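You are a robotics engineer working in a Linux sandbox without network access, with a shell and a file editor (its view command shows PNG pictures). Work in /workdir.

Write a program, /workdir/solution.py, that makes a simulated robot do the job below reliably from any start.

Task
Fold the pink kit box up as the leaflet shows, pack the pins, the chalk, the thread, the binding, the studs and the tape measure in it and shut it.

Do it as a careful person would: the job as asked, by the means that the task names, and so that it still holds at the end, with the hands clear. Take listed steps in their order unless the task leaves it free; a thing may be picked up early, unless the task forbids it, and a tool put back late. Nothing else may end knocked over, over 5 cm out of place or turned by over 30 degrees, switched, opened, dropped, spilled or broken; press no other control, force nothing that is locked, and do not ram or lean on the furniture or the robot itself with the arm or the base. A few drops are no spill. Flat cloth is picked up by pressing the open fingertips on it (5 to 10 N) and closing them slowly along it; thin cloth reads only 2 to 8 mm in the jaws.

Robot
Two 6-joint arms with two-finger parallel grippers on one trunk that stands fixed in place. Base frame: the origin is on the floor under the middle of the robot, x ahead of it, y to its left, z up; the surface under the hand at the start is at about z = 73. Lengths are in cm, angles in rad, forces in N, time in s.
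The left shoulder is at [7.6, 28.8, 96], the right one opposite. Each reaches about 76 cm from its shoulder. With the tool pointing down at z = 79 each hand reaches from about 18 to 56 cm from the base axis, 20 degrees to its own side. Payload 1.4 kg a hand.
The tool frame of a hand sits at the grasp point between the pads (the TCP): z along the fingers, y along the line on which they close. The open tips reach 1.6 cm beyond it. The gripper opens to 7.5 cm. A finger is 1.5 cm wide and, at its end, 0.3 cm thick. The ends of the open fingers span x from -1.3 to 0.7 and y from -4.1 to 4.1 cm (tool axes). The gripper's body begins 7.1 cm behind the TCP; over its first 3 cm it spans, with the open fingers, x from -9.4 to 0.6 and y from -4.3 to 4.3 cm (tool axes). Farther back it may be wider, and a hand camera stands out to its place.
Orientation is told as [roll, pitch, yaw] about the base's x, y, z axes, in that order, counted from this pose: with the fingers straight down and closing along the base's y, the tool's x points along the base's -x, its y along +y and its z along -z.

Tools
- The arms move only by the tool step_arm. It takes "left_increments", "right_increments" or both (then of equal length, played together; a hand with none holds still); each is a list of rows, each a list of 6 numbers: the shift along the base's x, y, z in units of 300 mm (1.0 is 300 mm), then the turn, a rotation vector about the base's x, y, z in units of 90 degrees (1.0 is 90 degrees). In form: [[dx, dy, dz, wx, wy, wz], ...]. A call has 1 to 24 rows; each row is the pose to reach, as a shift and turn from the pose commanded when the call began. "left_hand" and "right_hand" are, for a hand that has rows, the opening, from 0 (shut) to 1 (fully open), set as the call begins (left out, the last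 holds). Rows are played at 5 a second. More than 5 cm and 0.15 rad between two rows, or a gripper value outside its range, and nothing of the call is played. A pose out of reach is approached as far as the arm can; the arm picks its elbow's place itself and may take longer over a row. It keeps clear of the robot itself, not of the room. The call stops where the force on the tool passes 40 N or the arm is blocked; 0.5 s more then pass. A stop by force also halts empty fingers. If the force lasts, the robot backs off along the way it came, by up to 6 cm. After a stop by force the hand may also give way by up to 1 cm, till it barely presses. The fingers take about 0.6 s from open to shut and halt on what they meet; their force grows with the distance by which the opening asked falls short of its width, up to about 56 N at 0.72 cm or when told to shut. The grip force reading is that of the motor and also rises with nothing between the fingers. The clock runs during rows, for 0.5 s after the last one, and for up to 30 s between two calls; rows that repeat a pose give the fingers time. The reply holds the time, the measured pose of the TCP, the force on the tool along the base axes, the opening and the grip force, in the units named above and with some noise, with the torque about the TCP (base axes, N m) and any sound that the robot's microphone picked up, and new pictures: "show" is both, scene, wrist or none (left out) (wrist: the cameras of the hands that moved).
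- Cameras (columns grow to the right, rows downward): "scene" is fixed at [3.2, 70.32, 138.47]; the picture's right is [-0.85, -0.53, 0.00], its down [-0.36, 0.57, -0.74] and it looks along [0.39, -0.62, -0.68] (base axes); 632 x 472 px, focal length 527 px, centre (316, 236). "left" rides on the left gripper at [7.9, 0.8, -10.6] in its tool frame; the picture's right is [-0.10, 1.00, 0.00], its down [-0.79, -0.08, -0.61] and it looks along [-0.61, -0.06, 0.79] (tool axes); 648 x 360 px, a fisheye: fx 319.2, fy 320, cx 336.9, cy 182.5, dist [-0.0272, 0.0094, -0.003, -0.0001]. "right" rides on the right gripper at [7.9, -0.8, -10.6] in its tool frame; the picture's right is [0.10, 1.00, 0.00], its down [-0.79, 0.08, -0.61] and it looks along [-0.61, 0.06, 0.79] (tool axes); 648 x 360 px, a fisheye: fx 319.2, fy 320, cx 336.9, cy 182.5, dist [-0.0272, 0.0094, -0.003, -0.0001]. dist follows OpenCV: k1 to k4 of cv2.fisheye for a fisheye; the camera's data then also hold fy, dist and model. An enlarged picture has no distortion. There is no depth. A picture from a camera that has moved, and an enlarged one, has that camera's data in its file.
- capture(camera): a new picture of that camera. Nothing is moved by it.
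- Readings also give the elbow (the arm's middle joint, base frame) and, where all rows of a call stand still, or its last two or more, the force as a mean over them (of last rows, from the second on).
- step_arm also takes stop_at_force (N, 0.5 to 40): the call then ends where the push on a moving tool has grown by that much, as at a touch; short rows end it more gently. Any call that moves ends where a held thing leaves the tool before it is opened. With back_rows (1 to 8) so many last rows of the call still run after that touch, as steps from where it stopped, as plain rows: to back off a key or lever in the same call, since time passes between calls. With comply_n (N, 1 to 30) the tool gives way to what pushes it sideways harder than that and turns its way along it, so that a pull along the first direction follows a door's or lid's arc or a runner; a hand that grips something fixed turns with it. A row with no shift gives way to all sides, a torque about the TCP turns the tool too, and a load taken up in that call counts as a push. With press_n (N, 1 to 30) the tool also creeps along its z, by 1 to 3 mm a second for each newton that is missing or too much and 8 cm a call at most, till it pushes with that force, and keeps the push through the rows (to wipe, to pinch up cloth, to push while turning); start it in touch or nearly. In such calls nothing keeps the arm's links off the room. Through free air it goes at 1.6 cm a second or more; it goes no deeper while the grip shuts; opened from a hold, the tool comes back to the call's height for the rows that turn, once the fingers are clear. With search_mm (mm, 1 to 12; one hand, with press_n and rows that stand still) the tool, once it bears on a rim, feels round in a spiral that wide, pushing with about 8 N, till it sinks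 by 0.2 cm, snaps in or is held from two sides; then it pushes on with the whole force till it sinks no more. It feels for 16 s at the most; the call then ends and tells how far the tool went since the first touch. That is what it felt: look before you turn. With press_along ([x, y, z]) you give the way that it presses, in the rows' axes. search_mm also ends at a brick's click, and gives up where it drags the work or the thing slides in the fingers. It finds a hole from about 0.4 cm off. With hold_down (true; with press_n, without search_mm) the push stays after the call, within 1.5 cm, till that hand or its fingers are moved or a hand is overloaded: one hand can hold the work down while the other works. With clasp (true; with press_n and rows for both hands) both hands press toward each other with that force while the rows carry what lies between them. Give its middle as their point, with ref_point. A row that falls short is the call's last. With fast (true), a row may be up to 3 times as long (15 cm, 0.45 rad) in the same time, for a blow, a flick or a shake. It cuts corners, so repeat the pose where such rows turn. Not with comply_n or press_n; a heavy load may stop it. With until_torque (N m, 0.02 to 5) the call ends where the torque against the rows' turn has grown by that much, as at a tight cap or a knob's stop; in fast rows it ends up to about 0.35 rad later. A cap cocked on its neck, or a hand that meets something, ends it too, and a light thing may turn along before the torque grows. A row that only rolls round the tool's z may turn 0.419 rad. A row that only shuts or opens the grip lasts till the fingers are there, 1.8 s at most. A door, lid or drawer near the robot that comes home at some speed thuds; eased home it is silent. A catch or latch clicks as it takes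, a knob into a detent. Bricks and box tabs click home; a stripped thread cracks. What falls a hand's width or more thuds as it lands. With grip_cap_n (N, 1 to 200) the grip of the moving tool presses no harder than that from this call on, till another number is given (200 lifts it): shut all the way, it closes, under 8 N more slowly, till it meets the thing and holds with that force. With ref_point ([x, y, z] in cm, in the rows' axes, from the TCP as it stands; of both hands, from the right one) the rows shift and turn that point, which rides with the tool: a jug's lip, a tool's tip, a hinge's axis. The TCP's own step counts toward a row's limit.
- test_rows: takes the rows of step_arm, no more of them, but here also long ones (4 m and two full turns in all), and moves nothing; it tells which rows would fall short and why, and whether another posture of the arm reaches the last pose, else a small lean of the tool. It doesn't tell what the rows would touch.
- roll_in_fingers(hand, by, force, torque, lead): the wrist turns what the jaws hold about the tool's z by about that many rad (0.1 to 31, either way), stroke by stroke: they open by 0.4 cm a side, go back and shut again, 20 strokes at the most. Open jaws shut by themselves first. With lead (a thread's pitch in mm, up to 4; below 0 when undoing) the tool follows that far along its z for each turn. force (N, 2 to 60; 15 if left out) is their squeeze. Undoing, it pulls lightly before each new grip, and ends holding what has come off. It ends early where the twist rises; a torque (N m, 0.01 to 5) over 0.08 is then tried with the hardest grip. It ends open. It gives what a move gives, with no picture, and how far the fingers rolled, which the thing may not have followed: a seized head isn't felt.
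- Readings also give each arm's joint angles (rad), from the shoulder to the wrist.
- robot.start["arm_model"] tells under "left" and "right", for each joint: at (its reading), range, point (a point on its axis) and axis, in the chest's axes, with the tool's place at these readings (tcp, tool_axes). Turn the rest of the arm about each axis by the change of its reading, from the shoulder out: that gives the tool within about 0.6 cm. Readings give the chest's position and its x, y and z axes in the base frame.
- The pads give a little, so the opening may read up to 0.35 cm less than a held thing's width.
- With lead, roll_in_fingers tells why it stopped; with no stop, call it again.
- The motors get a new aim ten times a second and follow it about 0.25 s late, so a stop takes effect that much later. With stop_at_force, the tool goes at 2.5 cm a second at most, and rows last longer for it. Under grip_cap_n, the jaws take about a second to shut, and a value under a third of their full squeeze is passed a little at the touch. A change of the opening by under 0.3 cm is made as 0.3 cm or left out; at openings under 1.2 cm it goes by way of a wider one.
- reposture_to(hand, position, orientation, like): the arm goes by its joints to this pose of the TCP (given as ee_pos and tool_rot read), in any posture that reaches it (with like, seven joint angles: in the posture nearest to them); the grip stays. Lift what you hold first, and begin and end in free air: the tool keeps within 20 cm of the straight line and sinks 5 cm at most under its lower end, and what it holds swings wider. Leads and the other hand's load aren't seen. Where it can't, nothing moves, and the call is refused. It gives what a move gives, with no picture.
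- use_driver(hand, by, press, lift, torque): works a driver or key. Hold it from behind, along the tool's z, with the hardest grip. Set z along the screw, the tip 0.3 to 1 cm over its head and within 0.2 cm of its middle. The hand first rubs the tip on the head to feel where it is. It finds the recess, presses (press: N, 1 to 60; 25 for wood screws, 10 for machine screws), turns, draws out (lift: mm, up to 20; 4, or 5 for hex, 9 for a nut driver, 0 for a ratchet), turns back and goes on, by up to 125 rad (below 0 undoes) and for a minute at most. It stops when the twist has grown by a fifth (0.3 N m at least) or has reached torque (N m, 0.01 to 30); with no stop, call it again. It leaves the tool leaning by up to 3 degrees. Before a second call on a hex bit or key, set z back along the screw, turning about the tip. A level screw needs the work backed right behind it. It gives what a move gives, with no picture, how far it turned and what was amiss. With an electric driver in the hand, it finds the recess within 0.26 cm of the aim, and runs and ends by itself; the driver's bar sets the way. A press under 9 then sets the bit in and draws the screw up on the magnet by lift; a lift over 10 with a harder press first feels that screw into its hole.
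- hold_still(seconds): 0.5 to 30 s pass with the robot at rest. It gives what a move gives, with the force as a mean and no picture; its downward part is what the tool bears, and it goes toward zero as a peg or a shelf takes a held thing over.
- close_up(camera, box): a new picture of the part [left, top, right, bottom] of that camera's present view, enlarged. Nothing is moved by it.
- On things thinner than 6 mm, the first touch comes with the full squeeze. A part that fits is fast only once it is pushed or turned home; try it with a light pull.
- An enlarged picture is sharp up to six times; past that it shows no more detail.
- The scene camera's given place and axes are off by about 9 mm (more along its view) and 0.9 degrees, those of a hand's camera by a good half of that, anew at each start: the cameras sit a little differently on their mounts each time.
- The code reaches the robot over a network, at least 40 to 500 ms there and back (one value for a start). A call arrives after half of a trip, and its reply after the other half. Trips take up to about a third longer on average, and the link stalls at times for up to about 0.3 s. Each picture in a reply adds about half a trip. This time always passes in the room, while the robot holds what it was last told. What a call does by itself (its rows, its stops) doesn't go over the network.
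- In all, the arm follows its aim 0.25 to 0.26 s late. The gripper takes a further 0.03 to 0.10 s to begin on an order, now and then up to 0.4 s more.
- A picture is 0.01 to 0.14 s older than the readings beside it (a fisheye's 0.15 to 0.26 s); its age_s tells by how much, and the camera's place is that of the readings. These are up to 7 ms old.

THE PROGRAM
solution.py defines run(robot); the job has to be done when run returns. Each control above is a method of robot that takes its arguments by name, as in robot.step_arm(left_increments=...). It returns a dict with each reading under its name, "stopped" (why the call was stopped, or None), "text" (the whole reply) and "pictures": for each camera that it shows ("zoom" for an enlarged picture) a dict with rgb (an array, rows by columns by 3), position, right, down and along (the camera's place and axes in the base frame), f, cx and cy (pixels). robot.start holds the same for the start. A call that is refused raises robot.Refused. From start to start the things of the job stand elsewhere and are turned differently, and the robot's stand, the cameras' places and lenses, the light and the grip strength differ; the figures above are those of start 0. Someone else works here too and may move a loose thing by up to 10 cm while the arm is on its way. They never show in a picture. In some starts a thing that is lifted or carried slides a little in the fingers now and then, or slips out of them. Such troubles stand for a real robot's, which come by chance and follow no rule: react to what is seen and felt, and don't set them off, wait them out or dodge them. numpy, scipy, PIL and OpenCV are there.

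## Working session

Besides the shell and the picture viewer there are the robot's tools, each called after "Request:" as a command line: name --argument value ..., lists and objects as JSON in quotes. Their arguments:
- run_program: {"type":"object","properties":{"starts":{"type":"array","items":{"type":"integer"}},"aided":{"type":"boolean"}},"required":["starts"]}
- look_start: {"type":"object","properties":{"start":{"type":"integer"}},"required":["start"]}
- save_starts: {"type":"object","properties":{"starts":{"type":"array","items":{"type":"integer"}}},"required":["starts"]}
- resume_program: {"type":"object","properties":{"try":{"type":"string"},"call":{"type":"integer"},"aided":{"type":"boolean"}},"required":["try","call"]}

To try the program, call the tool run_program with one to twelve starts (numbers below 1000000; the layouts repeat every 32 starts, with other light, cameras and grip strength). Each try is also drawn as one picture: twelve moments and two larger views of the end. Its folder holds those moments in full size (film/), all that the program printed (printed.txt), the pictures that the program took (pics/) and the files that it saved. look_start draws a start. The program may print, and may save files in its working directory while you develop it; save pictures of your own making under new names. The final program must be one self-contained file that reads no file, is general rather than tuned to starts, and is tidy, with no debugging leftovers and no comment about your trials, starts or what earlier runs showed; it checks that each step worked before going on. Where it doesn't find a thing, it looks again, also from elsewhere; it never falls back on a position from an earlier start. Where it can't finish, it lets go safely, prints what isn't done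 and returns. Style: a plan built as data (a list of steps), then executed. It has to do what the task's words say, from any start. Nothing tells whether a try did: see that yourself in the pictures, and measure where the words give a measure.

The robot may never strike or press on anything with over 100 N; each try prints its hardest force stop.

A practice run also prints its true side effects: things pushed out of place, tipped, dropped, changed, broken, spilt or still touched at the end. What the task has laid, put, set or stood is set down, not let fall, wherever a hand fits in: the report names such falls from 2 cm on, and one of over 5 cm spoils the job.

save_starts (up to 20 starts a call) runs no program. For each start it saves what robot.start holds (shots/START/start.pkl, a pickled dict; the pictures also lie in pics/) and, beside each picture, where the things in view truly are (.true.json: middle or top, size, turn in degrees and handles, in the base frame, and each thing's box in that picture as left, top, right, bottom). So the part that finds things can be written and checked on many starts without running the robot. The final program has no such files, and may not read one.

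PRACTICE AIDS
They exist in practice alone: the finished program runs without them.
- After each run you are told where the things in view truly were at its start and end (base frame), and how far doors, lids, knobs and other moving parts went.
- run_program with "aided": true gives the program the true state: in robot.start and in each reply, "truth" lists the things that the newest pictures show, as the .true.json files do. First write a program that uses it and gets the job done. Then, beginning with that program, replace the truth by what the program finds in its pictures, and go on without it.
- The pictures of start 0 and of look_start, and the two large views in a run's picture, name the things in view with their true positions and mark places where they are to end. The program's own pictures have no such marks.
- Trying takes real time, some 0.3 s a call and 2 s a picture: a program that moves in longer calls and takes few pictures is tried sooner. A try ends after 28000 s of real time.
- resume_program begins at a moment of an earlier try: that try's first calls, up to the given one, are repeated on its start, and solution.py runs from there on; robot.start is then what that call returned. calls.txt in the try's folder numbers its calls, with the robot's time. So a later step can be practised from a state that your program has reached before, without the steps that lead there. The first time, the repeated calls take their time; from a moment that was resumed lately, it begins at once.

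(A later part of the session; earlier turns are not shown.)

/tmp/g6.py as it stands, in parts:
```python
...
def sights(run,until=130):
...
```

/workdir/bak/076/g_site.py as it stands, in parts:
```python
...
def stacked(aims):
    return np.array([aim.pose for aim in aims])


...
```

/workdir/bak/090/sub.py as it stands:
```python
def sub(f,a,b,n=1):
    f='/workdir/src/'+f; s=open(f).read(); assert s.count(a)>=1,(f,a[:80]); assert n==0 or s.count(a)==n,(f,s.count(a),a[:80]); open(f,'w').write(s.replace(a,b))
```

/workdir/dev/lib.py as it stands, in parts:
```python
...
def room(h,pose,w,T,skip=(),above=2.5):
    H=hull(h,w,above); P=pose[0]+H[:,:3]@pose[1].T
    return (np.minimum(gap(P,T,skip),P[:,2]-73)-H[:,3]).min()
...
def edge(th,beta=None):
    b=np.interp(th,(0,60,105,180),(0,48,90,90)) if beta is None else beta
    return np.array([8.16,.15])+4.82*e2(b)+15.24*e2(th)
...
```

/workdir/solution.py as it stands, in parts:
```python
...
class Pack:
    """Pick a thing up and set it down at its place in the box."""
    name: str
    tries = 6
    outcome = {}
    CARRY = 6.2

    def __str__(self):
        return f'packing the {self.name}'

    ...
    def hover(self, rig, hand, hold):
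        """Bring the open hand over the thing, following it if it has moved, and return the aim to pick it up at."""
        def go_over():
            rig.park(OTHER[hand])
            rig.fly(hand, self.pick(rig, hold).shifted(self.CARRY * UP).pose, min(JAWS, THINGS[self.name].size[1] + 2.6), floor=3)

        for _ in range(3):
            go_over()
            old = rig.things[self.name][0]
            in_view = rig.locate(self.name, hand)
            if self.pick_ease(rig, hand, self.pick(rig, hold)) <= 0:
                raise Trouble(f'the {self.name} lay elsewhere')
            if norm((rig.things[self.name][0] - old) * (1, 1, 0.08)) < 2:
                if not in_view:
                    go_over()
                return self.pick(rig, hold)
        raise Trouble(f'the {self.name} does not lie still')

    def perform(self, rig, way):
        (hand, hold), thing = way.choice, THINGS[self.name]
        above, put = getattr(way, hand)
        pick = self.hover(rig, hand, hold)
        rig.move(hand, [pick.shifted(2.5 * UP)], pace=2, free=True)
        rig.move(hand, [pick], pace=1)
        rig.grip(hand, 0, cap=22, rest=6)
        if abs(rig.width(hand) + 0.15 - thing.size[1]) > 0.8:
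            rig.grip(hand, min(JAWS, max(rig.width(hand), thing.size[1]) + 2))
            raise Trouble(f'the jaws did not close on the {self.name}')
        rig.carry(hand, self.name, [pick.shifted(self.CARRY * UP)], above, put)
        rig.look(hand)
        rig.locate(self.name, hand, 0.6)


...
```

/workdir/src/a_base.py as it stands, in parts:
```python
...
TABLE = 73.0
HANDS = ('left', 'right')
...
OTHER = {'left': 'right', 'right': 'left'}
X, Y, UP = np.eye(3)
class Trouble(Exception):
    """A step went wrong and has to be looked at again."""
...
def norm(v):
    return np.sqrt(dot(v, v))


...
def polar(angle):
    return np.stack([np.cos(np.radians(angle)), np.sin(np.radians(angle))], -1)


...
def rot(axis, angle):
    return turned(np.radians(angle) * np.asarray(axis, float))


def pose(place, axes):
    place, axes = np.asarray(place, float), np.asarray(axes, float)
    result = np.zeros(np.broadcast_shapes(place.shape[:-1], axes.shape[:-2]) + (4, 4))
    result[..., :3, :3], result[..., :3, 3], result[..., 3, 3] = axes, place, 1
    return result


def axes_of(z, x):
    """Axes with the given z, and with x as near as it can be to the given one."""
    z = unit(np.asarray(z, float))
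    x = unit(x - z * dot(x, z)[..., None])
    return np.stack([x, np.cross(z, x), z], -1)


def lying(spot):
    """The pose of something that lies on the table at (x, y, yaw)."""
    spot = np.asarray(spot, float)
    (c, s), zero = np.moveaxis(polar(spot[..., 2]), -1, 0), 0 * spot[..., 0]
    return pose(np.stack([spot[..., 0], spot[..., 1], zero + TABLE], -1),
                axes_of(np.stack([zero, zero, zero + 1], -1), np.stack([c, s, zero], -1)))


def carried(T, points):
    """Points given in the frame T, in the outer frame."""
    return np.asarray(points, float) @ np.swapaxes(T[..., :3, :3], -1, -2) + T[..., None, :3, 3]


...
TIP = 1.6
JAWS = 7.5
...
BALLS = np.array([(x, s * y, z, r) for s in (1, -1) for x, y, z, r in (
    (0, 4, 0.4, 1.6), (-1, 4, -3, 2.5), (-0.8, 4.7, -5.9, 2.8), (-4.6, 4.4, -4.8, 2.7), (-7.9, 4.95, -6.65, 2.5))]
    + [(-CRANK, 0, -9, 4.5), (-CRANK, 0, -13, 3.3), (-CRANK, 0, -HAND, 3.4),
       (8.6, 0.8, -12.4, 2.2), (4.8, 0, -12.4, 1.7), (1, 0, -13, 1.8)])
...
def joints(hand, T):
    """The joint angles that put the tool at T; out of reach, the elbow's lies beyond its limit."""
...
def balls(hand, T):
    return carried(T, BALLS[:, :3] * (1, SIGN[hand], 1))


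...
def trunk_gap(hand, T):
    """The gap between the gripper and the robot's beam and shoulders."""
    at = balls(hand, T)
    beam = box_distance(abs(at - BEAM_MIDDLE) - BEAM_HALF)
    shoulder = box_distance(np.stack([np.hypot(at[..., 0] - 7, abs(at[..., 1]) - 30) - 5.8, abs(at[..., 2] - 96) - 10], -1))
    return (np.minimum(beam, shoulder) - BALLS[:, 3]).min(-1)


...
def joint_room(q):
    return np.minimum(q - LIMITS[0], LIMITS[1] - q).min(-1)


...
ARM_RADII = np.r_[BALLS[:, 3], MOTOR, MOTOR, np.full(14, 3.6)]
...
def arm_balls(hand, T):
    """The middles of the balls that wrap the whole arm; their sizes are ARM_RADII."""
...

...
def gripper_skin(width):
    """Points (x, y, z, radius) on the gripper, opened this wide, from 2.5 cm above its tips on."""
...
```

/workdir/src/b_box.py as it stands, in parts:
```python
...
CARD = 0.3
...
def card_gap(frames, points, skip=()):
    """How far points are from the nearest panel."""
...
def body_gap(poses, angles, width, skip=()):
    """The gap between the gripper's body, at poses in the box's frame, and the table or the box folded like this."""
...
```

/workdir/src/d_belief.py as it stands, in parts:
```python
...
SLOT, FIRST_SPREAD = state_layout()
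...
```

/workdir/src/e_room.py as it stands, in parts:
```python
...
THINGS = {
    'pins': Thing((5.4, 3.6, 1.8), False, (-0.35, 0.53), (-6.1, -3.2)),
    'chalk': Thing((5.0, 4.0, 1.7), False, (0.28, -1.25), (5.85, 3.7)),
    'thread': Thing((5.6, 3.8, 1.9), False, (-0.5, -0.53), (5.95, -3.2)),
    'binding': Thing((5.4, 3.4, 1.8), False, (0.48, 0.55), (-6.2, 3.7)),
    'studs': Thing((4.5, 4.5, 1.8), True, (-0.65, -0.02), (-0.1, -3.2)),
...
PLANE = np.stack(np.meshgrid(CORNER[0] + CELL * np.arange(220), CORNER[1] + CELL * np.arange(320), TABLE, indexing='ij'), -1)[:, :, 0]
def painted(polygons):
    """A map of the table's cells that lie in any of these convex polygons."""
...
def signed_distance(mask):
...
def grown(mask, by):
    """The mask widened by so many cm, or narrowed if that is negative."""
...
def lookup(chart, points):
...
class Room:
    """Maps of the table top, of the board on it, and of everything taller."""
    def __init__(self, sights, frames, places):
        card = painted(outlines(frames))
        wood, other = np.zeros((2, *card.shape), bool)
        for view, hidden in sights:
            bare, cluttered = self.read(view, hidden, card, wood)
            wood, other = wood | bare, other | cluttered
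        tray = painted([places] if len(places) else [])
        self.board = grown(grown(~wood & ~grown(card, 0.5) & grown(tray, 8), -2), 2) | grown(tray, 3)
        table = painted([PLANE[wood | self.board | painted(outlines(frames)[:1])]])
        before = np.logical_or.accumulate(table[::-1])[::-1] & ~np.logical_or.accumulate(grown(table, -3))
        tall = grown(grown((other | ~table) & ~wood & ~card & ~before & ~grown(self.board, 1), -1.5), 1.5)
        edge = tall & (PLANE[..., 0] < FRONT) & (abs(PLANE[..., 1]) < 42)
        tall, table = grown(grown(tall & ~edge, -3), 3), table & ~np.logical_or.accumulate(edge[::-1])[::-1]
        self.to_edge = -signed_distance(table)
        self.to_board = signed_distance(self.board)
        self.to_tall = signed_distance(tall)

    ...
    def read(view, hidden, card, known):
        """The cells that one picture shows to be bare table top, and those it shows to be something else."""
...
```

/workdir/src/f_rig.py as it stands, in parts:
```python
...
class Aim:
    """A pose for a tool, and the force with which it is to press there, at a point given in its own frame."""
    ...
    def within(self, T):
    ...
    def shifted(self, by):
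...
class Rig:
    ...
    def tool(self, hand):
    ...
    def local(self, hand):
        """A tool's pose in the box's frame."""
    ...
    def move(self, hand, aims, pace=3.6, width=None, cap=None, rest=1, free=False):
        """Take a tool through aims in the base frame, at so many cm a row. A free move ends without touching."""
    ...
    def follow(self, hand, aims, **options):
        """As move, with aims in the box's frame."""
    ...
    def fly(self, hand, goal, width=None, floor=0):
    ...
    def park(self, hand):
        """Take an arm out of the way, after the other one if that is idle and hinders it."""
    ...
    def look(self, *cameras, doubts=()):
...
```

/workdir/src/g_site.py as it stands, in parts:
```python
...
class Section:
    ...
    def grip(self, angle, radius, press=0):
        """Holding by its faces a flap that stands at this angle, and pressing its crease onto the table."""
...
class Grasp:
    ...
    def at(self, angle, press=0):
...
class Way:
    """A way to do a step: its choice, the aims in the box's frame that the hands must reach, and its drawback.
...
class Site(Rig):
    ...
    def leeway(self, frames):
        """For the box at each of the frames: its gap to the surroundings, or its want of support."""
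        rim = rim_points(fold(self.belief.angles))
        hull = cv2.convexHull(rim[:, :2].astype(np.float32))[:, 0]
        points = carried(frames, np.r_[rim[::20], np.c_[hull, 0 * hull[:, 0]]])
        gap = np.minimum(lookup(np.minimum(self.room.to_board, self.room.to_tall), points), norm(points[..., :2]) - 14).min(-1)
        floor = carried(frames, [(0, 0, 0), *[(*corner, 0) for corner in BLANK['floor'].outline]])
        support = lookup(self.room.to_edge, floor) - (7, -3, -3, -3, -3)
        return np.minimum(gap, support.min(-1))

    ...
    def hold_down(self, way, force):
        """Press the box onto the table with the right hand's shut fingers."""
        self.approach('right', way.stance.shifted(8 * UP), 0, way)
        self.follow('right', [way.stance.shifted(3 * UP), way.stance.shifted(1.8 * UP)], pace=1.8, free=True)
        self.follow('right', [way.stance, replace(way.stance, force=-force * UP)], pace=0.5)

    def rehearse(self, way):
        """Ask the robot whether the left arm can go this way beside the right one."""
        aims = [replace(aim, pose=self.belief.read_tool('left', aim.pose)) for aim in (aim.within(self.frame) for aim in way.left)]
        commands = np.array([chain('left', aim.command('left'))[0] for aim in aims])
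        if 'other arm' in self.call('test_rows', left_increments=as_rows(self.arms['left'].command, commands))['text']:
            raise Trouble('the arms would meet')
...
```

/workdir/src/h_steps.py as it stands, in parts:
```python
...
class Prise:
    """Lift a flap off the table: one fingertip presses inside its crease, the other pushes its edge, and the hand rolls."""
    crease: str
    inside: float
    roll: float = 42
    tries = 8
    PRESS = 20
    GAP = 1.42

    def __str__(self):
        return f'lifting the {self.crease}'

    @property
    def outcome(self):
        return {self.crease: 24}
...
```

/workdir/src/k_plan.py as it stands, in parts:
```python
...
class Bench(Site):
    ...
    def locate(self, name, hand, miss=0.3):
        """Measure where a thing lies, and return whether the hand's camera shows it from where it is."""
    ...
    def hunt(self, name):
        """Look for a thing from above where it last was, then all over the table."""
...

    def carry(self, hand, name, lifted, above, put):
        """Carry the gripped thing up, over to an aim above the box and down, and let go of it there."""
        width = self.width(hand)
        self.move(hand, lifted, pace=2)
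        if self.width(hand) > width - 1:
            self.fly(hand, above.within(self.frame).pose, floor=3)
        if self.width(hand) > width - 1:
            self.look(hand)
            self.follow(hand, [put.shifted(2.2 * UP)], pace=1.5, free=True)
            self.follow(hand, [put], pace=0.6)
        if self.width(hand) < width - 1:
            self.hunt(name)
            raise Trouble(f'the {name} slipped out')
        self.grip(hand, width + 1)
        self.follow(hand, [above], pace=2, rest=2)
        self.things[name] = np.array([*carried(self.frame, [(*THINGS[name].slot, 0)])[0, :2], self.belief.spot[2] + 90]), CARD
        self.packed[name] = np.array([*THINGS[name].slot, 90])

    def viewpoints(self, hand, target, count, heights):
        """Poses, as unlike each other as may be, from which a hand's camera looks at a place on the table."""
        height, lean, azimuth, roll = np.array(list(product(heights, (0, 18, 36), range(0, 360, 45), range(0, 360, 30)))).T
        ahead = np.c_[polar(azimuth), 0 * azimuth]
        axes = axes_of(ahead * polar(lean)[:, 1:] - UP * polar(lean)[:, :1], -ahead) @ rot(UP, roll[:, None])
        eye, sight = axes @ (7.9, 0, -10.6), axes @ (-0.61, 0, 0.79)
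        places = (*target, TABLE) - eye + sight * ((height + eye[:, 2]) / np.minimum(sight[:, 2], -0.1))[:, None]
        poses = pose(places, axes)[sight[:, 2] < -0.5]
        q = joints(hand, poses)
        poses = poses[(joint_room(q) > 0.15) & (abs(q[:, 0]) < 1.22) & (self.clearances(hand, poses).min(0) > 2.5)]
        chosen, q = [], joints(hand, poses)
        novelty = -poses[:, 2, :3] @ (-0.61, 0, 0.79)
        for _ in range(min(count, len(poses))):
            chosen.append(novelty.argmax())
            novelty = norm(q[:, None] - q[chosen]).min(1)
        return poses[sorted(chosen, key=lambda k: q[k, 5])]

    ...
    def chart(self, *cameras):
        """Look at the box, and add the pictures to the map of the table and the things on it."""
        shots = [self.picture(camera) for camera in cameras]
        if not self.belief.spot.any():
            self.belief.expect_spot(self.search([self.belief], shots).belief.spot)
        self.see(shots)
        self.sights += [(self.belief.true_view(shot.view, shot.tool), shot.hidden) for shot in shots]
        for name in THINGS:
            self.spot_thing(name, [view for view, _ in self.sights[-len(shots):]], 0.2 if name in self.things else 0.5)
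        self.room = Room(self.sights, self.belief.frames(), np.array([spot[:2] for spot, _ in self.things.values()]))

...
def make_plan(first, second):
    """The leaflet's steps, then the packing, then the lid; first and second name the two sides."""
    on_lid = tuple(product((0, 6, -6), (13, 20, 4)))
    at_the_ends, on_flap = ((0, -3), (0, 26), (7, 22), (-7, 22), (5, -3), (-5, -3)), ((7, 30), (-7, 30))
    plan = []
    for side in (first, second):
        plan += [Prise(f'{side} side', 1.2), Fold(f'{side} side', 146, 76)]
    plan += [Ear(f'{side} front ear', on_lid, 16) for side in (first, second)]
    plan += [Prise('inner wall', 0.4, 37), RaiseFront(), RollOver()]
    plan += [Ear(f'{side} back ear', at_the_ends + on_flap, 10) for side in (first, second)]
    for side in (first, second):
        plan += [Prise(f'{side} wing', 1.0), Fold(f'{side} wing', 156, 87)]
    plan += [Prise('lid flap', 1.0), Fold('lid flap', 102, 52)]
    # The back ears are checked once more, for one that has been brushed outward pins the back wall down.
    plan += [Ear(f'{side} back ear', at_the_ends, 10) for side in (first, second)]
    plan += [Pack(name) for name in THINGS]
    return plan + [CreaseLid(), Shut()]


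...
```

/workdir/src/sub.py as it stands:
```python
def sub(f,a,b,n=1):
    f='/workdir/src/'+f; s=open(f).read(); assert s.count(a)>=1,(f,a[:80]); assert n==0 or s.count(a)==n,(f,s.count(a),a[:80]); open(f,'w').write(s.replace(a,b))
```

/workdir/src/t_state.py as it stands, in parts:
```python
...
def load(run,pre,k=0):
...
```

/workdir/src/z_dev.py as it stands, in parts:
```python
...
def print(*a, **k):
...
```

View /tmp/a.png

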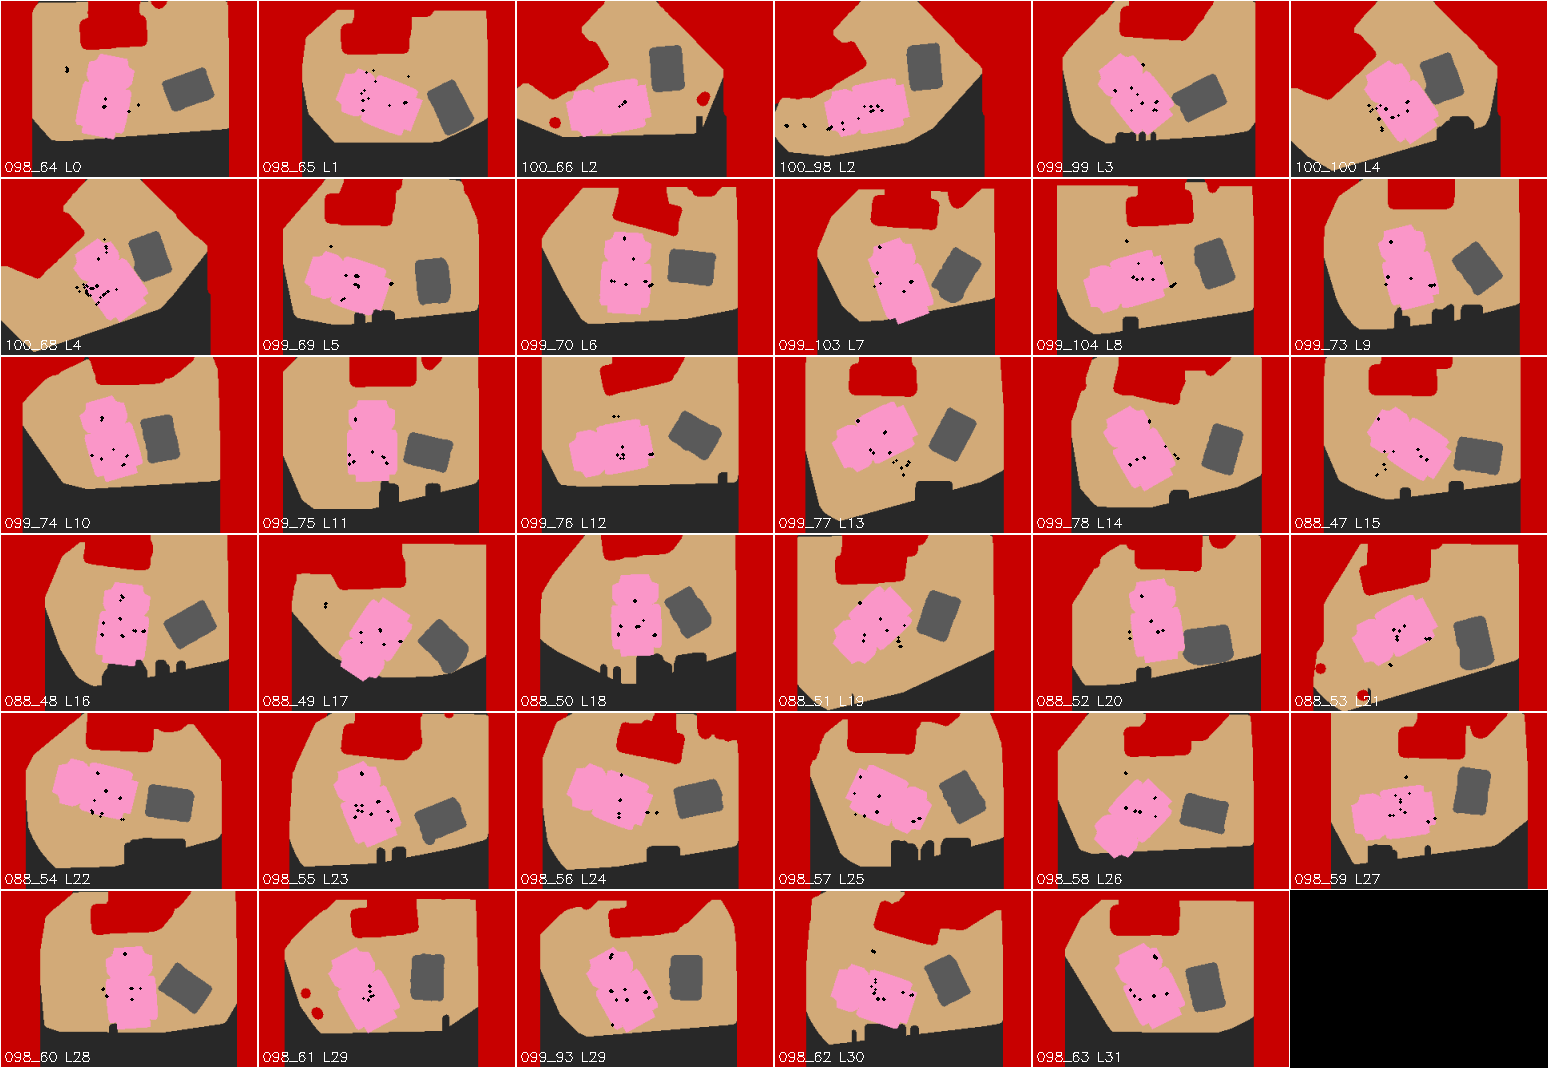

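```bash
cd /workdir; grep -n "def leaned" -A22 src/a_base.py; grep -n "def body_gap" -B22 -A16 src/b_box.py; grep -n "def rim_points" -A8 src/b_box.py; grep -n "^def lying" -A6 src/*.py; ./det 100_68 1236 1262; grep -B4 -A3 "blocked" runs/100_start68/calls.txt | cut -c1-220 | head -12
```

```text
164:def leaned(hand, q, point, force):
165-    """The joint angles to command so that the soft arm, held at q, presses with this force at this point.
166-
167-    Also how far beyond the tool the whole force takes the command; no more than MAX_LEAN of that is given.
168-    """
169-    T, points, axes = chain(hand, q)
170-    give = dot(np.cross(axes, point[..., None, :] - points), force[..., None, :]) / STIFFNESS
171-    shift = norm(chain(hand, q + give)[0][..., :3, 3] - T[..., :3, 3])
172-    return q + give * np.minimum(1, MAX_LEAN / (shift + 1e-9))[..., None], shift
173-
174-
175-def balls(hand, T):
176-    return carried(T, BALLS[:, :3] * (1, SIGN[hand], 1))
177-
178-
179-def box_distance(offsets):
180-    return norm(np.maximum(offsets, 0)) + np.minimum(reduce(np.maximum, np.moveaxis(offsets, -1, 0)), 0)
181-
182-
183-def trunk_gap(hand, T):
184-    """The gap between the gripper and the robot's beam and shoulders."""
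185-    at = balls(hand, T)
186-    beam = box_distance(abs(at - BEAM_MIDDLE) - BEAM_HALF)
104-    for T, faces in zip(frames, FACES):
105-        normals = faces[:, :3] @ T[:3, :3].T
106-        rate = rays @ normals.T + 1e-12
107-        reach = (faces[:, 3] - normals @ (origin - T[:3, 3])) / rate
108-        entries = np.where(rate < 0, reach, -np.inf)
109-        near = entries.max(1)
110-        hit = (near < np.where(rate < 0, np.inf, reach).min(1)) & (near > 0) & (near < depth)
111-        depth[hit], pink[hit] = near[hit], faces[entries[hit].argmax(1), 4] == 0
112-    return pink
113-
114-
115-def card_gap(frames, points, skip=()):
116-    """How far points are from the nearest panel."""
117-    gaps = []
118-    for T, name in zip(frames, PANELS):
119-        if name not in skip:
120-            low, high = np.min(BLANK[name].outline, 0), np.max(BLANK[name].outline, 0)
121-            local = (points - T[:3, 3]) @ T[:3, :3]
122-            gaps.append(box_distance(abs(local - (*(low + high) / 2, 0)) - (*(high - low) / 2, CARD / 2)))
123-    return np.min(gaps, 0, initial=np.inf)
124-
125-
126:def body_gap(poses, angles, width, skip=()):
127-    """The gap between the gripper's body, at poses in the box's frame, and the table or the box folded like this."""
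128-    skin = gripper_skin(width)
129-    points = carried(poses, skin[:, :3])
130-    return (np.minimum(card_gap(fold(angles), points, skip), points[..., 2]) - skin[:, 3]).min(-1)
131-
132-
133-def rise(angles, crease):
134-    """The angle between the table and a panel, counting the creases between it and the floor."""
135-    return angles[crease] + rise(angles, BLANK[crease].parent) if crease in angles else 0
96:def rim_points(frames, chosen=slice(None)):
97-    T = frames[RIM_PANEL[chosen]]
98-    return dot(T[:, :3, :3], RIMS[chosen, None, 1:4]) + T[:, :3, 3]
99-
100-
101-def hits_pink(frames, origin, rays):
102-    """Whether each ray first meets a printed face of the card, rather than a cut edge or nothing."""
103-    depth, pink = np.full(len(rays), np.inf), np.zeros(len(rays), bool)
104-    for T, faces in zip(frames, FACES):
src/a_base.py:79:def lying(spot):
src/a_base.py-80-    """The pose of something that lies on the table at (x, y, yaw)."""
src/a_base.py-81-    spot = np.asarray(spot, float)
src/a_base.py-82-    (c, s), zero = np.moveaxis(polar(spot[..., 2]), -1, 0), 0 * spot[..., 0]
src/a_base.py-83-    return pose(np.stack([spot[..., 0], spot[..., 1], zero + TABLE], -1),
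src/a_base.py-84-                axes_of(np.stack([zero, zero, zero + 1], -1), np.stack([c, s, zero], -1)))
src/a_base.py-85-
1236 see lr 0.88 (29,36,-158) e[0.2 0.1 1. ] fw=50/48 iw=16/15
1238 == 8 locking the inner wall ([5.0, -8.2], 1, 0) 0.8
1248 see r 0.91 (30,36,-158) e[0.4 0.1 0.9]
1256 STOP stopped in row 23 (right hand): the arm was blocked (hand on something outside) []
While locking the inner wall: stopped in row 23 (right hand): the arm was blocked (hand on something outside)
```

```bash
cd /workdir && cat > src/i_pack.py <<'E'


# ---------------------------------------------------------------- packing

CARRY = 6.2
CANTS = 0, 7, -7, 13, -13


@dataclass(frozen=True)
class Hold:
    """A hand's jaws across a thing's narrow side, or turned from that; pitched about the line they close on, canted across it."""
    hand: str
    pitch: float = 0
    turn: float = 0
    cant: float = 0

    def around(self, spot, foot):
        level = axes_of(-UP, np.array([*polar(spot[2] + self.turn), 0]))
        axes = level @ rot(X, self.cant) @ rot(Y, self.pitch)
        tip = np.array([*spot[:2], foot + 0.6 + 0.006 * abs(self.pitch) + 0.025 * abs(self.cant)]) + 0.7 * level[:, 0]
        return Aim(pose(tip - TIP * axes[:, 2], axes))


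@dataclass(frozen=True)
class Handling:
    """What is common to the steps that pick a thing up and set it down."""
    name: str
    tries = 8
    outcome = {}

    def span(self, hold):
        return THINGS[self.name].size[hold.turn % 180 == 0]

    def pick(self, rig, hold):
        spot, foot = rig.things[self.name]
        return hold.around(spot, TABLE + foot)

    def pick_ease(self, rig, hold):
        """How well the hand reaches the thing, clear of the other things, the surroundings and the box."""
        hand, aim = hold.hand, self.pick(rig, hold)
        poses = stacked([aim, aim.shifted(CARRY * UP)])
        ease = min(10 * joint_room(joints(hand, poses) - rig.belief.x[SLOT[hand][:6]]).min(), trunk_gap(hand, poses).min() - 0.8)
        if ease <= 0:
            return ease
        skin = gripper_skin(6.6)
        points = carried(aim.pose, skin[:, :3])
        lowest = (points[:, 2] - skin[:, 3]).min() - TABLE - rig.things[self.name][1] - 1.9
        tall = (lookup(rig.room.to_tall, balls(hand, aim.pose)) - BALLS[:, 3]).min() + 1
        return min(ease, 3 * lowest, tall, 3 * (card_gap(rig.belief.frames(), points) - skin[:, 3]).min())

    def best_hold(self, rig, hand, pitch, turn_by):
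        """The ease of the best hold at this pitch, and that hold."""
        holds = [Hold(hand, pitch, turn, cant) for turn, cant in product(range(0, 360, 30 if THINGS[self.name].round else turn_by), CANTS)]
        return max(((min(self.pick_ease(rig, hold), 1.5) - abs(hold.cant) / 15, hold) for hold in holds), key=lambda pair: pair[0])

    def hover(self, rig, hold):
        """Bring the open hand over the thing, following it if it has moved, and return the aim to pick it up at."""
        def go_over():
            rig.park(OTHER[hold.hand])
            rig.fly(hold.hand, self.pick(rig, hold).shifted(CARRY * UP).pose, min(JAWS, self.span(hold) + 2.6), floor=3)

        for _ in range(3):
            go_over()
            old = rig.things[self.name][0]
            in_view = rig.locate(self.name, hold.hand)
            if self.pick_ease(rig, hold) <= 0:
                raise Trouble(f'the {self.name} lay elsewhere')
            if norm((rig.things[self.name][0] - old) * (1, 1, 0.08)) < 2:
                if not in_view:
                    go_over()
                return self.pick(rig, hold)
        raise Trouble(f'the {self.name} does not lie still')

    def bring(self, rig, hold, put):
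        """Pick the thing up and carry it to above an aim. Return the opening at which the jaws hold it."""
        hand, pick = hold.hand, self.hover(rig, hold)
        rig.move(hand, [pick.shifted(2.5 * UP)], pace=2, free=True)
        rig.move(hand, [pick], pace=1)
        rig.grip(hand, 0, cap=22, rest=6)
        width = rig.width(hand)
        if abs(width + 0.15 - self.span(hold)) > 0.8:
            rig.grip(hand, min(JAWS, max(width, self.span(hold)) + 2))
            raise Trouble(f'the jaws did not close on the {self.name}')
        rig.move(hand, [pick.shifted(CARRY * UP)], pace=2)
        self.check_grip(rig, hand, width)
        rig.fly(hand, put.shifted(CARRY * UP).pose, floor=3)
        self.check_grip(rig, hand, width)
        return width

    def set_down(self, rig, hand, put, width):
        rig.move(hand, [put.shifted(2.2 * UP)], pace=1.5, free=True)
        rig.move(hand, [put], pace=0.6)
        self.check_grip(rig, hand, width)
        rig.grip(hand, width + 1)
        rig.move(hand, [put.shifted(CARRY * UP)], pace=2, rest=2)

    def check_grip(self, rig, hand, width):
        if rig.width(hand) < width - 1:
            rig.hunt(self.name)
            raise Trouble(f'the {self.name} slipped out')


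@dataclass(frozen=True)
class Pack(Handling):
    """Pick a thing up and set it down at its place in the box."""

    def __str__(self):
        return f'packing the {self.name}'

    def done(self, rig):
        return self.name in rig.packed

    def each_way(self, rig, angles):
        for hand, pitch in product(HANDS[::-1], (0, 10, -12, -24)):
            ease, hold = self.best_hold(rig, hand, pitch, 180)
            for yaw in (90, -90):
                put = Hold(hand, pitch).around((*THINGS[self.name].slot, yaw), CARD + 0.1)
                if ease > 0.1 and body_gap(put.pose, angles, THINGS[self.name].size[1] + 0.9) > 0.1:
                    yield Way(hold, **{hand: [put.shifted(CARRY * UP), put]}, drawback=min(0.6, abs(pitch) / 100 + 0.3 * (1.5 - ease)))

    def ways(self, rig, angles):
        return list(self.each_way(rig, angles))

    def perform(self, rig, way):
        hand, slot = way.choice.hand, THINGS[self.name].slot
        put = getattr(way, hand)[-1]
        width = self.bring(rig, way.choice, put.within(rig.frame))
        rig.look(hand)
        self.set_down(rig, hand, put.within(rig.frame), width)
        rig.things[self.name] = np.array([*carried(rig.frame, [(*slot, 0)])[0, :2], rig.belief.spot[2] + 90]), CARD
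        rig.packed[self.name] = np.array([*slot, 90])
        rig.look(hand)
        rig.locate(self.name, hand, 0.6)


@dataclass(frozen=True)
class Fetch(Handling):
    """Move a thing to a handier place on the table, if no hold that reaches it would fit into the box."""

    def __str__(self):
        return f'fetching the {self.name}'

    def done(self, rig):
        return self.name in rig.packed or any(Pack(self.name).each_way(rig, rig.belief.angles))

    def free_spots(self, rig):
        """Spots between where the board and the blank lay at first, and so surely on the table, with room around them."""
        places = PLANE[::4, ::4].reshape(-1, 3)
        others = [norm(places[:, :2] - spot[:2]) - 8 for name, (spot, _) in rig.things.items() if name != self.name]
        gap = np.min([lookup(rig.room.to_unproven, places) - 3, lookup(rig.room.to_board, places) - 5,
                      card_gap(rig.belief.frames(), places) - 8, *others], 0)
        return np.array([(*place[:2], yaw) for place in places[gap > 0] for yaw in range(-180, 180, 15)]).reshape(-1, 3)

    def ways(self, rig, angles):
        spots, ways = self.free_spots(rig), []
        frames, away = lying(spots), norm(spots[:, :2] - rig.things[self.name][0][:2])

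        def reach(hold, foot):
            put = hold.around((0, 0, 0), foot)
            return np.minimum(*(rig.ease(hold.hand, aim.within(frames)) for aim in (put, put.shifted(CARRY * UP))))

        again = np.max([reach(Hold(hand), 0) for hand in HANDS], 0)
        for hand, pitch in product(HANDS, (0, -12, -24, -33, -42)):
            ease, hold = self.best_hold(rig, hand, pitch, 90)
            if ease > 0.1 and len(spots):
                rating = np.minimum(np.minimum(again, reach(replace(hold, cant=0), 0.1)), 1.5)
                for k in np.argsort(away / 40 - rating)[:60]:
                    put = replace(hold, cant=0).around(spots[k], TABLE + 0.1)
                    if rating[k] > 0.3 and (card_gap(rig.belief.frames(), arm_balls(hand, put.pose)) - ARM_RADII).min() > 1:
                        ways.append(Way((hold, spots[k], put), drawback=abs(pitch) / 300 + (1.5 - min(ease, rating[k])) / 3))
                        break
        return ways

    def perform(self, rig, way):
        hold, spot, put = way.choice
        self.set_down(rig, hold.hand, put, self.bring(rig, hold, put))
        rig.things[self.name] = spot, 0
        rig.locate(self.name, hold.hand)
E
cat > /tmp/e.py <<'E'
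exec(open('/workdir/src/sub.py').read())
s=open('/workdir/src/k_plan.py').read(); a=s.index("    def carry(self"); b=s.index("    def viewpoints"); open('/workdir/src/k_plan.py','w').write(s[:a]+s[b:])
sub('k_plan.py',"    plan += [Pack(name) for name in THINGS]\n","    for name in THINGS:\n        plan += [Fetch(name), Pack(name)]\n")
sub('e_room.py',"tall, table = grown(grown(tall & ~edge, -3), 3), table & ~np.logical_or.accumulate(edge[::-1])[::-1]\n        self.to_edge = -signed_distance(table)\n",
"""tall = ndimage.binary_propagation(grown(tall & ~edge, -5), mask=tall & ~edge)
        self.to_edge = -signed_distance(table & ~np.logical_or.accumulate(edge[::-1])[::-1])
        self.to_unproven = -signed_distance(painted([PLANE[card | self.board]]))
""")
sub('h_steps.py',"    tries = 8\n    PRESS","    tries = 12\n    PRESS")
sub('g_site.py',"""        self.follow('right', [way.stance, replace(way.stance, force=-force * UP)], pace=0.5)
""","""        try:
            self.follow('right', [way.stance, replace(way.stance, force=-force * UP)], pace=0.5)
        except Halted:
            if norm((self.local('right') - way.stance.pose)[:3, 3]) > 3:
                raise
            self.move('right', [Aim(self.tool('right'), -0.75 * force * UP)], pace=0.5)
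""")
sub('g_site.py',"""        gap = np.minimum(lookup(np.minimum(self.room.to_board, self.room.to_tall), points), norm(points[..., :2]) - 14).min(-1)
""","""        strays = [norm(PLANE[..., :2] - spot[:2]) - 5 for name, (spot, foot) in self.things.items() if not foot and name not in self.packed]
        gap = np.minimum(lookup(np.min([self.room.to_board, self.room.to_tall, *strays], 0), points), norm(points[..., :2]) - 14).min(-1)
""")
E
python3 /tmp/e.py; cat > /tmp/g8.py <<'E'
exec(open('/tmp/g6.py').read().split("if __name__")[0])
def fresh(r,pre='00',k=0):
    r0,_=load(r,'00'); S=sights(r); room=Room([(v,h) for t,v,h,B in S],r0.belief.frames(),np.array([s[:2] for s,_ in r0.things.values()]))
    rig,plan=load(r,pre,k); rig.room=room; return rig,plan
if __name__=='__main__':
  for r,pre in (('100_98','19'),('100_68','21'),('100_100','21')):
    rig,plan=fresh(r,pre); print(r,rig.belief.spot)
    for n in THINGS:
        t=time.time(); f=Fetch(n); d=f.done(rig); print(' ',n,d,round(time.time()-t,2),[(w.choice.hand[0],w.choice.pitch,round(w.drawback,2)) for w in Pack(n).ways(rig,rig.belief.angles)][::2] if n not in rig.packed else '')
        if not d:
            for w in f.ways(rig,rig.belief.angles): print('    ',w.choice[:2],round(w.drawback,2),round(f.pick_ease(rig,w.choice[0]),2))
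            print('    ',len(f.free_spots(rig))//24,round(time.time()-t,2))
E
python3 /tmp/g8.py
```

```text
100_98 [ 22.76  72.   111.7 ]
  pins False 0.02 []
     376 0.2
  chalk True 0.01 [('r', 10, np.float64(0.31)), ('r', -12, 0.38), ('r', -24, 0.38)]
  thread True 0.01 [('r', 0, np.float64(0.13)), ('r', 10, 0.1), ('r', -12, 0.12), ('r', -24, 0.24), ('l', 0, 0.14), ('l', -12, 0.12), ('l', -24, 0.24)]
  binding True 0.02 [('r', 0, 0.0), ('r', 10, 0.1), ('r', -12, 0.12), ('r', -24, 0.24), ('l', -24, 0.38)]
  studs False 0.12 []
     (Hold(hand='right', pitch=-42, turn=180, cant=0), array([52., 14., 60.])) 0.14 2.34
     376 0.49
  tape measure True 0.03 [('r', 10, np.float64(0.51)), ('r', -24, 0.5), ('l', -24, 0.24)]
100_68 [ 50.24  28.87 406.31]
  pins True 0.0 
  chalk True 0.0 
  thread False 0.02 []
     (Hold(hand='left', pitch=-42, turn=180, cant=0), array([  38.,   10., -105.])) 0.14 2.02
     (Hold(hand='right', pitch=-33, turn=270, cant=0), array([  40.,   12., -105.])) 0.11 3.26
     (Hold(hand='right', pitch=-42, turn=270, cant=0), array([  40.,   12., -105.])) 0.14 2.34
     116 0.19
  binding True 0.03 [('l', -24, 0.38)]
  studs True 0.06 [('r', 0, 0.0), ('r', 10, 0.1), ('r', -12, 0.12), ('r', -24, 0.24), ('l', 0, 0.0), ('l', 10, 0.1), ('l', -12, 0.12), ('l', -24, 0.24)]
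  tape measure True 0.03 [('r', 0, np.float64(0.04)), ('r', 10, np.float64(0.1)), ('r', -12, 0.12), ('r', -24, 0.24), ('l', 10, np.float64(0.45)), ('l', -24, 0.38)]
100_100 [ 37.39  16.9  375.44]
  pins True 0.0 
  chalk True 0.0 
  thread False 0.02 []
     (Hold(hand='left', pitch=-42, turn=180, cant=-7), array([ 58.,  22., -75.])) 0.41 1.15
     (Hold(hand='right', pitch=-33, turn=270, cant=0), array([ 30.,  -4., -30.])) 0.11 3.26
     (Hold(hand='right', pitch=-42, turn=270, cant=0), array([ 30.,  -4., -30.])) 0.14 2.34
     46 0.14
  binding True 0.02 [('l', -24, 0.38)]
  studs True 0.05 [('r', 0, 0.0), ('r', 10, 0.1), ('r', -12, 0.12), ('r', -24, 0.24), ('l', 0, 0.0), ('l', 10, 0.1), ('l', -12, 0.12), ('l', -24, 0.24)]
  tape measure True 0.03 [('r', 0, 0.0), ('r', 10, 0.1), ('r', -12, 0.12), ('r', -24, 0.24), ('l', -24, 0.5)]
```

```bash
cd /workdir && cat > /tmp/g9.py <<'E'
exec(open('/tmp/g8.py').read().split("if __name__=='__main__':\n  for r,pre")[0])
rig,plan=fresh('100_98','19'); f=Fetch('pins'); print(rig.things['pins'])
for hand,turn in product(HANDS,(90,270,0,180)):
  out=''
  for pitch in (-33,-42,-46,-50,-55):
    out+=f' | {pitch}:'
    for cant in (-25,-18,-13,-7,0,7,13,18,25):
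        h=Hold(hand,pitch,turn,cant); aim=f.pick(rig,h); P=stacked([aim,aim.shifted(CARRY*UP)]); jr=10*joint_room(joints(hand,P)-rig.belief.x[SLOT[hand][:6]])
        if jr.min()>-.3: out+=f' c{cant} {jr.round(1)} e{f.pick_ease(rig,h):.1f}'
  print(hand,turn,out)
E
python3 /tmp/g9.py; grep -n "def joints" -A32 src/a_base.py; grep -n "def joint_room" -A6 src/a_base.py; grep -n "^LIMITS" -A2 src/a_base.py
```

```text
(array([ 66.58,   2.17, -79.51]), 0.9)
left 90  | -33: | -42: | -46: | -50: | -55:
left 270  | -33: c25 [4.  3.2] e-1.3 | -42: c13 [4.1 3.3] e0.1 c18 [5.5 5. ] e-0.8 c25 [7.  6.7] e-2.1 | -46: c7 [3.8 3.1] e0.0 c13 [5.5 5.1] e-0.4 c18 [6.6 6.3] e-1.3 c25 [7.9 7.7] e-2.5 | -50: c0 [3.  2.4] e-3.6 c7 [5.2 4.9] e-3.2 c13 [6.6 6.4] e-2.9 c18 [7.6 7.4] e-2.6 c25 [8.6 8.6] e-2.9 | -55: c-7 [2.9 2.5] e-7.2 c0 [5.  4.9] e-7.7 c7 [6.6 6.5] e-7.2 c13 [7.7 7.6] e-6.8 c18 [8.5 8.4] e-6.5 c25 [9.3 9.5] e-6.1
left 0  | -33: | -42: | -46: | -50: | -55:
left 180  | -33: c-25 [3.8 2.9] e-1.3 | -42: c-25 [5.7 5.3] e-2.1 c-18 [2.6 1.4] e-0.8 | -46: c-25 [6.3 6. ] e-2.5 c-18 [3.6 3. ] e-1.3 | -50: c-25 [6.7 6.5] e-2.9 c-18 [4.4 4. ] e-2.6 c-13 [1.7 0.6] e-2.9 | -55: c-25 [7.1 7. ] e-6.1 c-18 [5.1 4.9] e-6.5 c-13 [3.1 2.7] e-6.8
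right 90  | -33: | -42: | -46: | -50: | -55:
right 270  | -33: | -42: c-25 [3.9 3.4] e-2.1 c-18 [2.7 1.8] e-0.8 | -46: c-25 [5.6 5.4] e-2.5 c-18 [4.8 4.5] e-1.3 c-13 [4.2 3.7] e-0.4 c-7 [3.1 2.4] e0.0 | -50: c-25 [6.9 6.8] e-2.9 c-18 [6.3 6.1] e-2.6 c-13 [5.8 5.5] e-2.9 c-7 [5.1 4.8] e-3.2 c0 [4.  3.6] e-3.6 c7 [2.6 2.1] e-3.2 | -55: c-25 [8.1 8.2] e-6.1 c-18 [7.6 7.7] e-6.5 c-13 [7.2 7.2] e-6.8 c-7 [6.7 6.7] e-7.2 c0 [6.  5.9] e-7.7 c7 [5.1 5. ] e-7.2 c13 [4.2 4.1] e-6.8 c18 [3.4 3.3] e-6.5 c25 [1.8 1.8] e-6.1
right 0  | -33: | -42: | -46: | -50: | -55:
right 180  | -33: | -42: | -46: | -50: | -55:
124:def joints(hand, T):
125-    """The joint angles that put the tool at T; out of reach, the elbow's lies beyond its limit."""
126-    x, z = T[..., :3, 0], T[..., :3, 2]
127-    wrist = T[..., :3, 3] - HAND * z - CRANK * x - SHOULDER[hand]
128-    ahead = unit(wrist * (1, 1, 0))
129-    across = np.cross(UP, ahead)
130-    sideways = dot(z, across)
131-    link = unit(z - across * sideways[..., None])
132-    end = wrist - WRIST * link
133-    out, up = dot(end, ahead) - NECK, end[..., 2]
134-    span = np.hypot(out, up) + 1e-9
135-    upper = np.arctan2(up, out) + np.arccos(np.clip((UPPER ** 2 + span ** 2 - FORE ** 2) / (2 * UPPER * span), -1, 1))
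136-    fore = np.arctan2(up - UPPER * np.sin(upper), out - UPPER * np.cos(upper))
137-    pitch = np.arctan2(link[..., 2], dot(link, ahead))
138-    pitch = np.where(pitch > 1.6, pitch - 2 * np.pi, pitch)
139-    x0 = np.cross(across, link)
140-    return np.stack([-SIGN[hand] * np.arctan2(ahead[..., 1], ahead[..., 0]), np.pi / 2 - upper,
141-                     ELBOW_BEND + upper - fore, fore - pitch - ELBOW_BEND,
142-                     np.pi / 2 + SIGN[hand] * np.arcsin(np.clip(sideways, -1, 1)),
143-                     -SIGN[hand] * np.arctan2(dot(x, np.cross(z, x0)), dot(x, x0))], -1)
144-
145-
146-def chain(hand, q):
147-    """The tool's pose, and a point and the axis of each joint, at the joint angles q."""
148-    s, q = SIGN[hand], np.moveaxis(q, -1, 0)[..., None]
149-    ahead = X * np.cos(q[0]) - s * Y * np.sin(q[0])
150-    across = np.cross(UP, ahead)
151-    pitches = np.pi / 2 - np.cumsum([q[1], q[2] - ELBOW_BEND, q[3] + ELBOW_BEND], 0)
152-    upper, fore, link = ahead * np.cos(pitches) + UP * np.sin(pitches)
153-    points = SHOULDER[hand] + np.cumsum([0 * ahead, NECK * ahead, UPPER * upper, FORE * fore, WRIST * link, 0 * ahead], 0)
154-    z = link * np.sin(q[4]) - s * across * np.cos(q[4])
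155-    x0 = np.cross(across, link)
156-    x = x0 * np.cos(q[5]) - s * np.cross(z, x0) * np.sin(q[5])
199:def joint_room(q):
200-    return np.minimum(q - LIMITS[0], LIMITS[1] - q).min(-1)
201-
202-
203-def within_limits(q):
204-    """Joint angles that the arm can take; an elbow that is too straight bends without tilting the hand."""
205-    q = q + max(0, LIMITS[0, 2] + 0.005 - q[2]) * np.array([0, -0.5, 1, -0.5, 0, 0])
109:LIMITS = np.array([[-2.58, 3.02], [-1.536, 2.059], [0.36, 3.054], [-1.536, 1.536], [0.035, 3.107], [-2.059, 2.059]]).T
110-STIFFNESS = np.array([8000, 8000, 8000, 1000, 1000, 1000.0])
111-FRICTION = np.radians([0.13, 0.33, 0.3, 0.25, 0.2, 0.28])
```

```bash
cd /workdir && grep -n "def gripper_skin" -B3 -A14 src/*.py | cut -d- -f3- | cut -c1-170; grep -n "^BALLS" -B2 -A6 src/a_base.py | cut -c1-170
```

```text
@lru_cache
src/a_base.py:240:def gripper_skin(width):
    """Points (x, y, z, radius) on the gripper, opened this wide, from 2.5 cm above its tips on."""
    skin = [(*point, 0) for height, count in ((3, 4), (4, 4), (5, 5), (5.8, 6), (6.65, 8), (7.8, 8))
            for point in finger_slice(height, width, count).reshape(-1, 3)]
    skin += [(x, y, TIP - h, 0) for x in np.linspace(-9.4, 0.6, 7) for y in np.linspace(-4.4, 4.4, 5) for h in (8.4, 10.3)]
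    skin += [(-CRANK, 0, TIP - h, 3) for h in (13, 16, 19, 22)] + [(x, 0, -12.2, 1) for x in (0, 1.5, 3, 4.5, 6)]
    return np.array(skin + [(8.3, 0, -12, 2.6)])

115-
116-# Balls (x, y, z, radius) in the tool frame that wrap the open gripper, its wrist and its camera.
117:BALLS = np.array([(x, s * y, z, r) for s in (1, -1) for x, y, z, r in (
118-    (0, 4, 0.4, 1.6), (-1, 4, -3, 2.5), (-0.8, 4.7, -5.9, 2.8), (-4.6, 4.4, -4.8, 2.7), (-7.9, 4.95, -6.65, 2.5))]
119-    + [(-CRANK, 0, -9, 4.5), (-CRANK, 0, -13, 3.3), (-CRANK, 0, -HAND, 3.4),
120-       (8.6, 0.8, -12.4, 2.2), (4.8, 0, -12.4, 1.7), (1, 0, -13, 1.8)])
121-BEAM_MIDDLE, BEAM_HALF = np.array([0, 0, 82.8]), np.array([15.4, 43, 3])
122-
123-
```

```bash
cd /workdir && cat > /tmp/e.py <<'E'
exec(open('/workdir/src/sub.py').read())
sub('i_pack.py',"CANTS = 0, 7, -7, 13, -13\n","CANTS = 0, 4, -4, 7, -7, 10, -10, 13, -13\n")
sub('i_pack.py',"((min(self.pick_ease(rig, hold), 1.5) - abs(hold.cant) / 15, hold) for","((min(self.pick_ease(rig, hold), 1.5) * (1 - abs(hold.cant) / 20), hold) for")
sub('i_pack.py',"if ease > 0.1 and body_gap","if ease > 0.3 and body_gap")
sub('i_pack.py',"(0, -12, -24, -33, -42)","(0, -12, -24, -32, -38, -42, -45)")
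sub('i_pack.py',"if ease > 0.1 and len(spots):","if ease > 0 and len(spots):")
sub('i_pack.py',"lookup(rig.room.to_unproven, places) - 3,","lookup(rig.room.to_unproven, places) - 6,")
sub('i_pack.py',"""        return ways

    def perform(self, rig, way):
        hold, spot, put = way.choice
""","""        return ways or [Way(None)]

    def perform(self, rig, way):
        if not way.choice:
            rig.hunt(self.name)
            raise Trouble(f'the {self.name} seemed out of reach')
        hold, spot, put = way.choice
""")
E
python3 /tmp/e.py; sed -i 's/for w in f.ways(rig,rig.belief.angles): print(.    .,w.choice\[:2\]/for w in f.ways(rig,rig.belief.angles): w.choice and print("    ",w.choice[:2]/' /tmp/g8.py; python3 /tmp/g8.py | sed 's/np.float64//g' | grep -v "True"; grep -n "Pack\|carry" src/z_dev.py src/t_plan.py src/g_site.py
```

```text
100_98 [ 22.76  72.   111.7 ]
  pins False 0.03 []
     (Hold(hand='left', pitch=-42, turn=270, cant=10), array([ 56.,  14., -90.])) 0.54 0.62
     (Hold(hand='left', pitch=-45, turn=270, cant=7), array([ 56.,  14., -90.])) 0.48 0.79
     (Hold(hand='right', pitch=-45, turn=270, cant=-7), array([ 52.,  14., -90.])) 0.48 0.79
     290 0.33
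  studs False 0.2 []
     (Hold(hand='right', pitch=-38, turn=210, cant=7), array([50., 12., 60.])) 0.3 1.57
     (Hold(hand='right', pitch=-42, turn=180, cant=0), array([52., 14., 60.])) 0.14 2.34
     (Hold(hand='right', pitch=-45, turn=180, cant=7), array([48., 14., 45.])) 0.48 0.79
     290 0.91
100_68 [ 50.24  28.87 406.31]
  thread False 0.04 []
     (Hold(hand='left', pitch=-38, turn=180, cant=-7), array([ 38.,  10., -30.])) 0.3 1.57
     (Hold(hand='left', pitch=-42, turn=180, cant=0), array([ 38.,  10., -15.])) 0.14 2.02
     (Hold(hand='left', pitch=-45, turn=180, cant=-7), array([ 38.,  10., -30.])) 0.48 0.79
     (Hold(hand='right', pitch=-32, turn=270, cant=0), array([  40.,   12., -105.])) 0.11 3.35
     (Hold(hand='right', pitch=-38, turn=270, cant=0), array([  40.,   12., -105.])) 0.13 2.77
     (Hold(hand='right', pitch=-42, turn=270, cant=0), array([  40.,   12., -105.])) 0.14 2.34
     (Hold(hand='right', pitch=-45, turn=270, cant=7), array([  40.,   12., -105.])) 0.48 0.79
     85 0.35
100_100 [ 37.39  16.9  375.44]
  thread False 0.03 []
     (Hold(hand='left', pitch=-38, turn=180, cant=-10), array([ 56.,  22., -90.])) 0.45 1.04
     (Hold(hand='left', pitch=-42, turn=180, cant=-4), array([ 56.,  22., -75.])) 0.24 1.67
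     (Hold(hand='left', pitch=-45, turn=180, cant=-7), array([ 56.,  22., -90.])) 0.48 0.79
     11 0.28
src/t_plan.py:23:        if isinstance(st,Pack): rig.packed[st.name]=0
```

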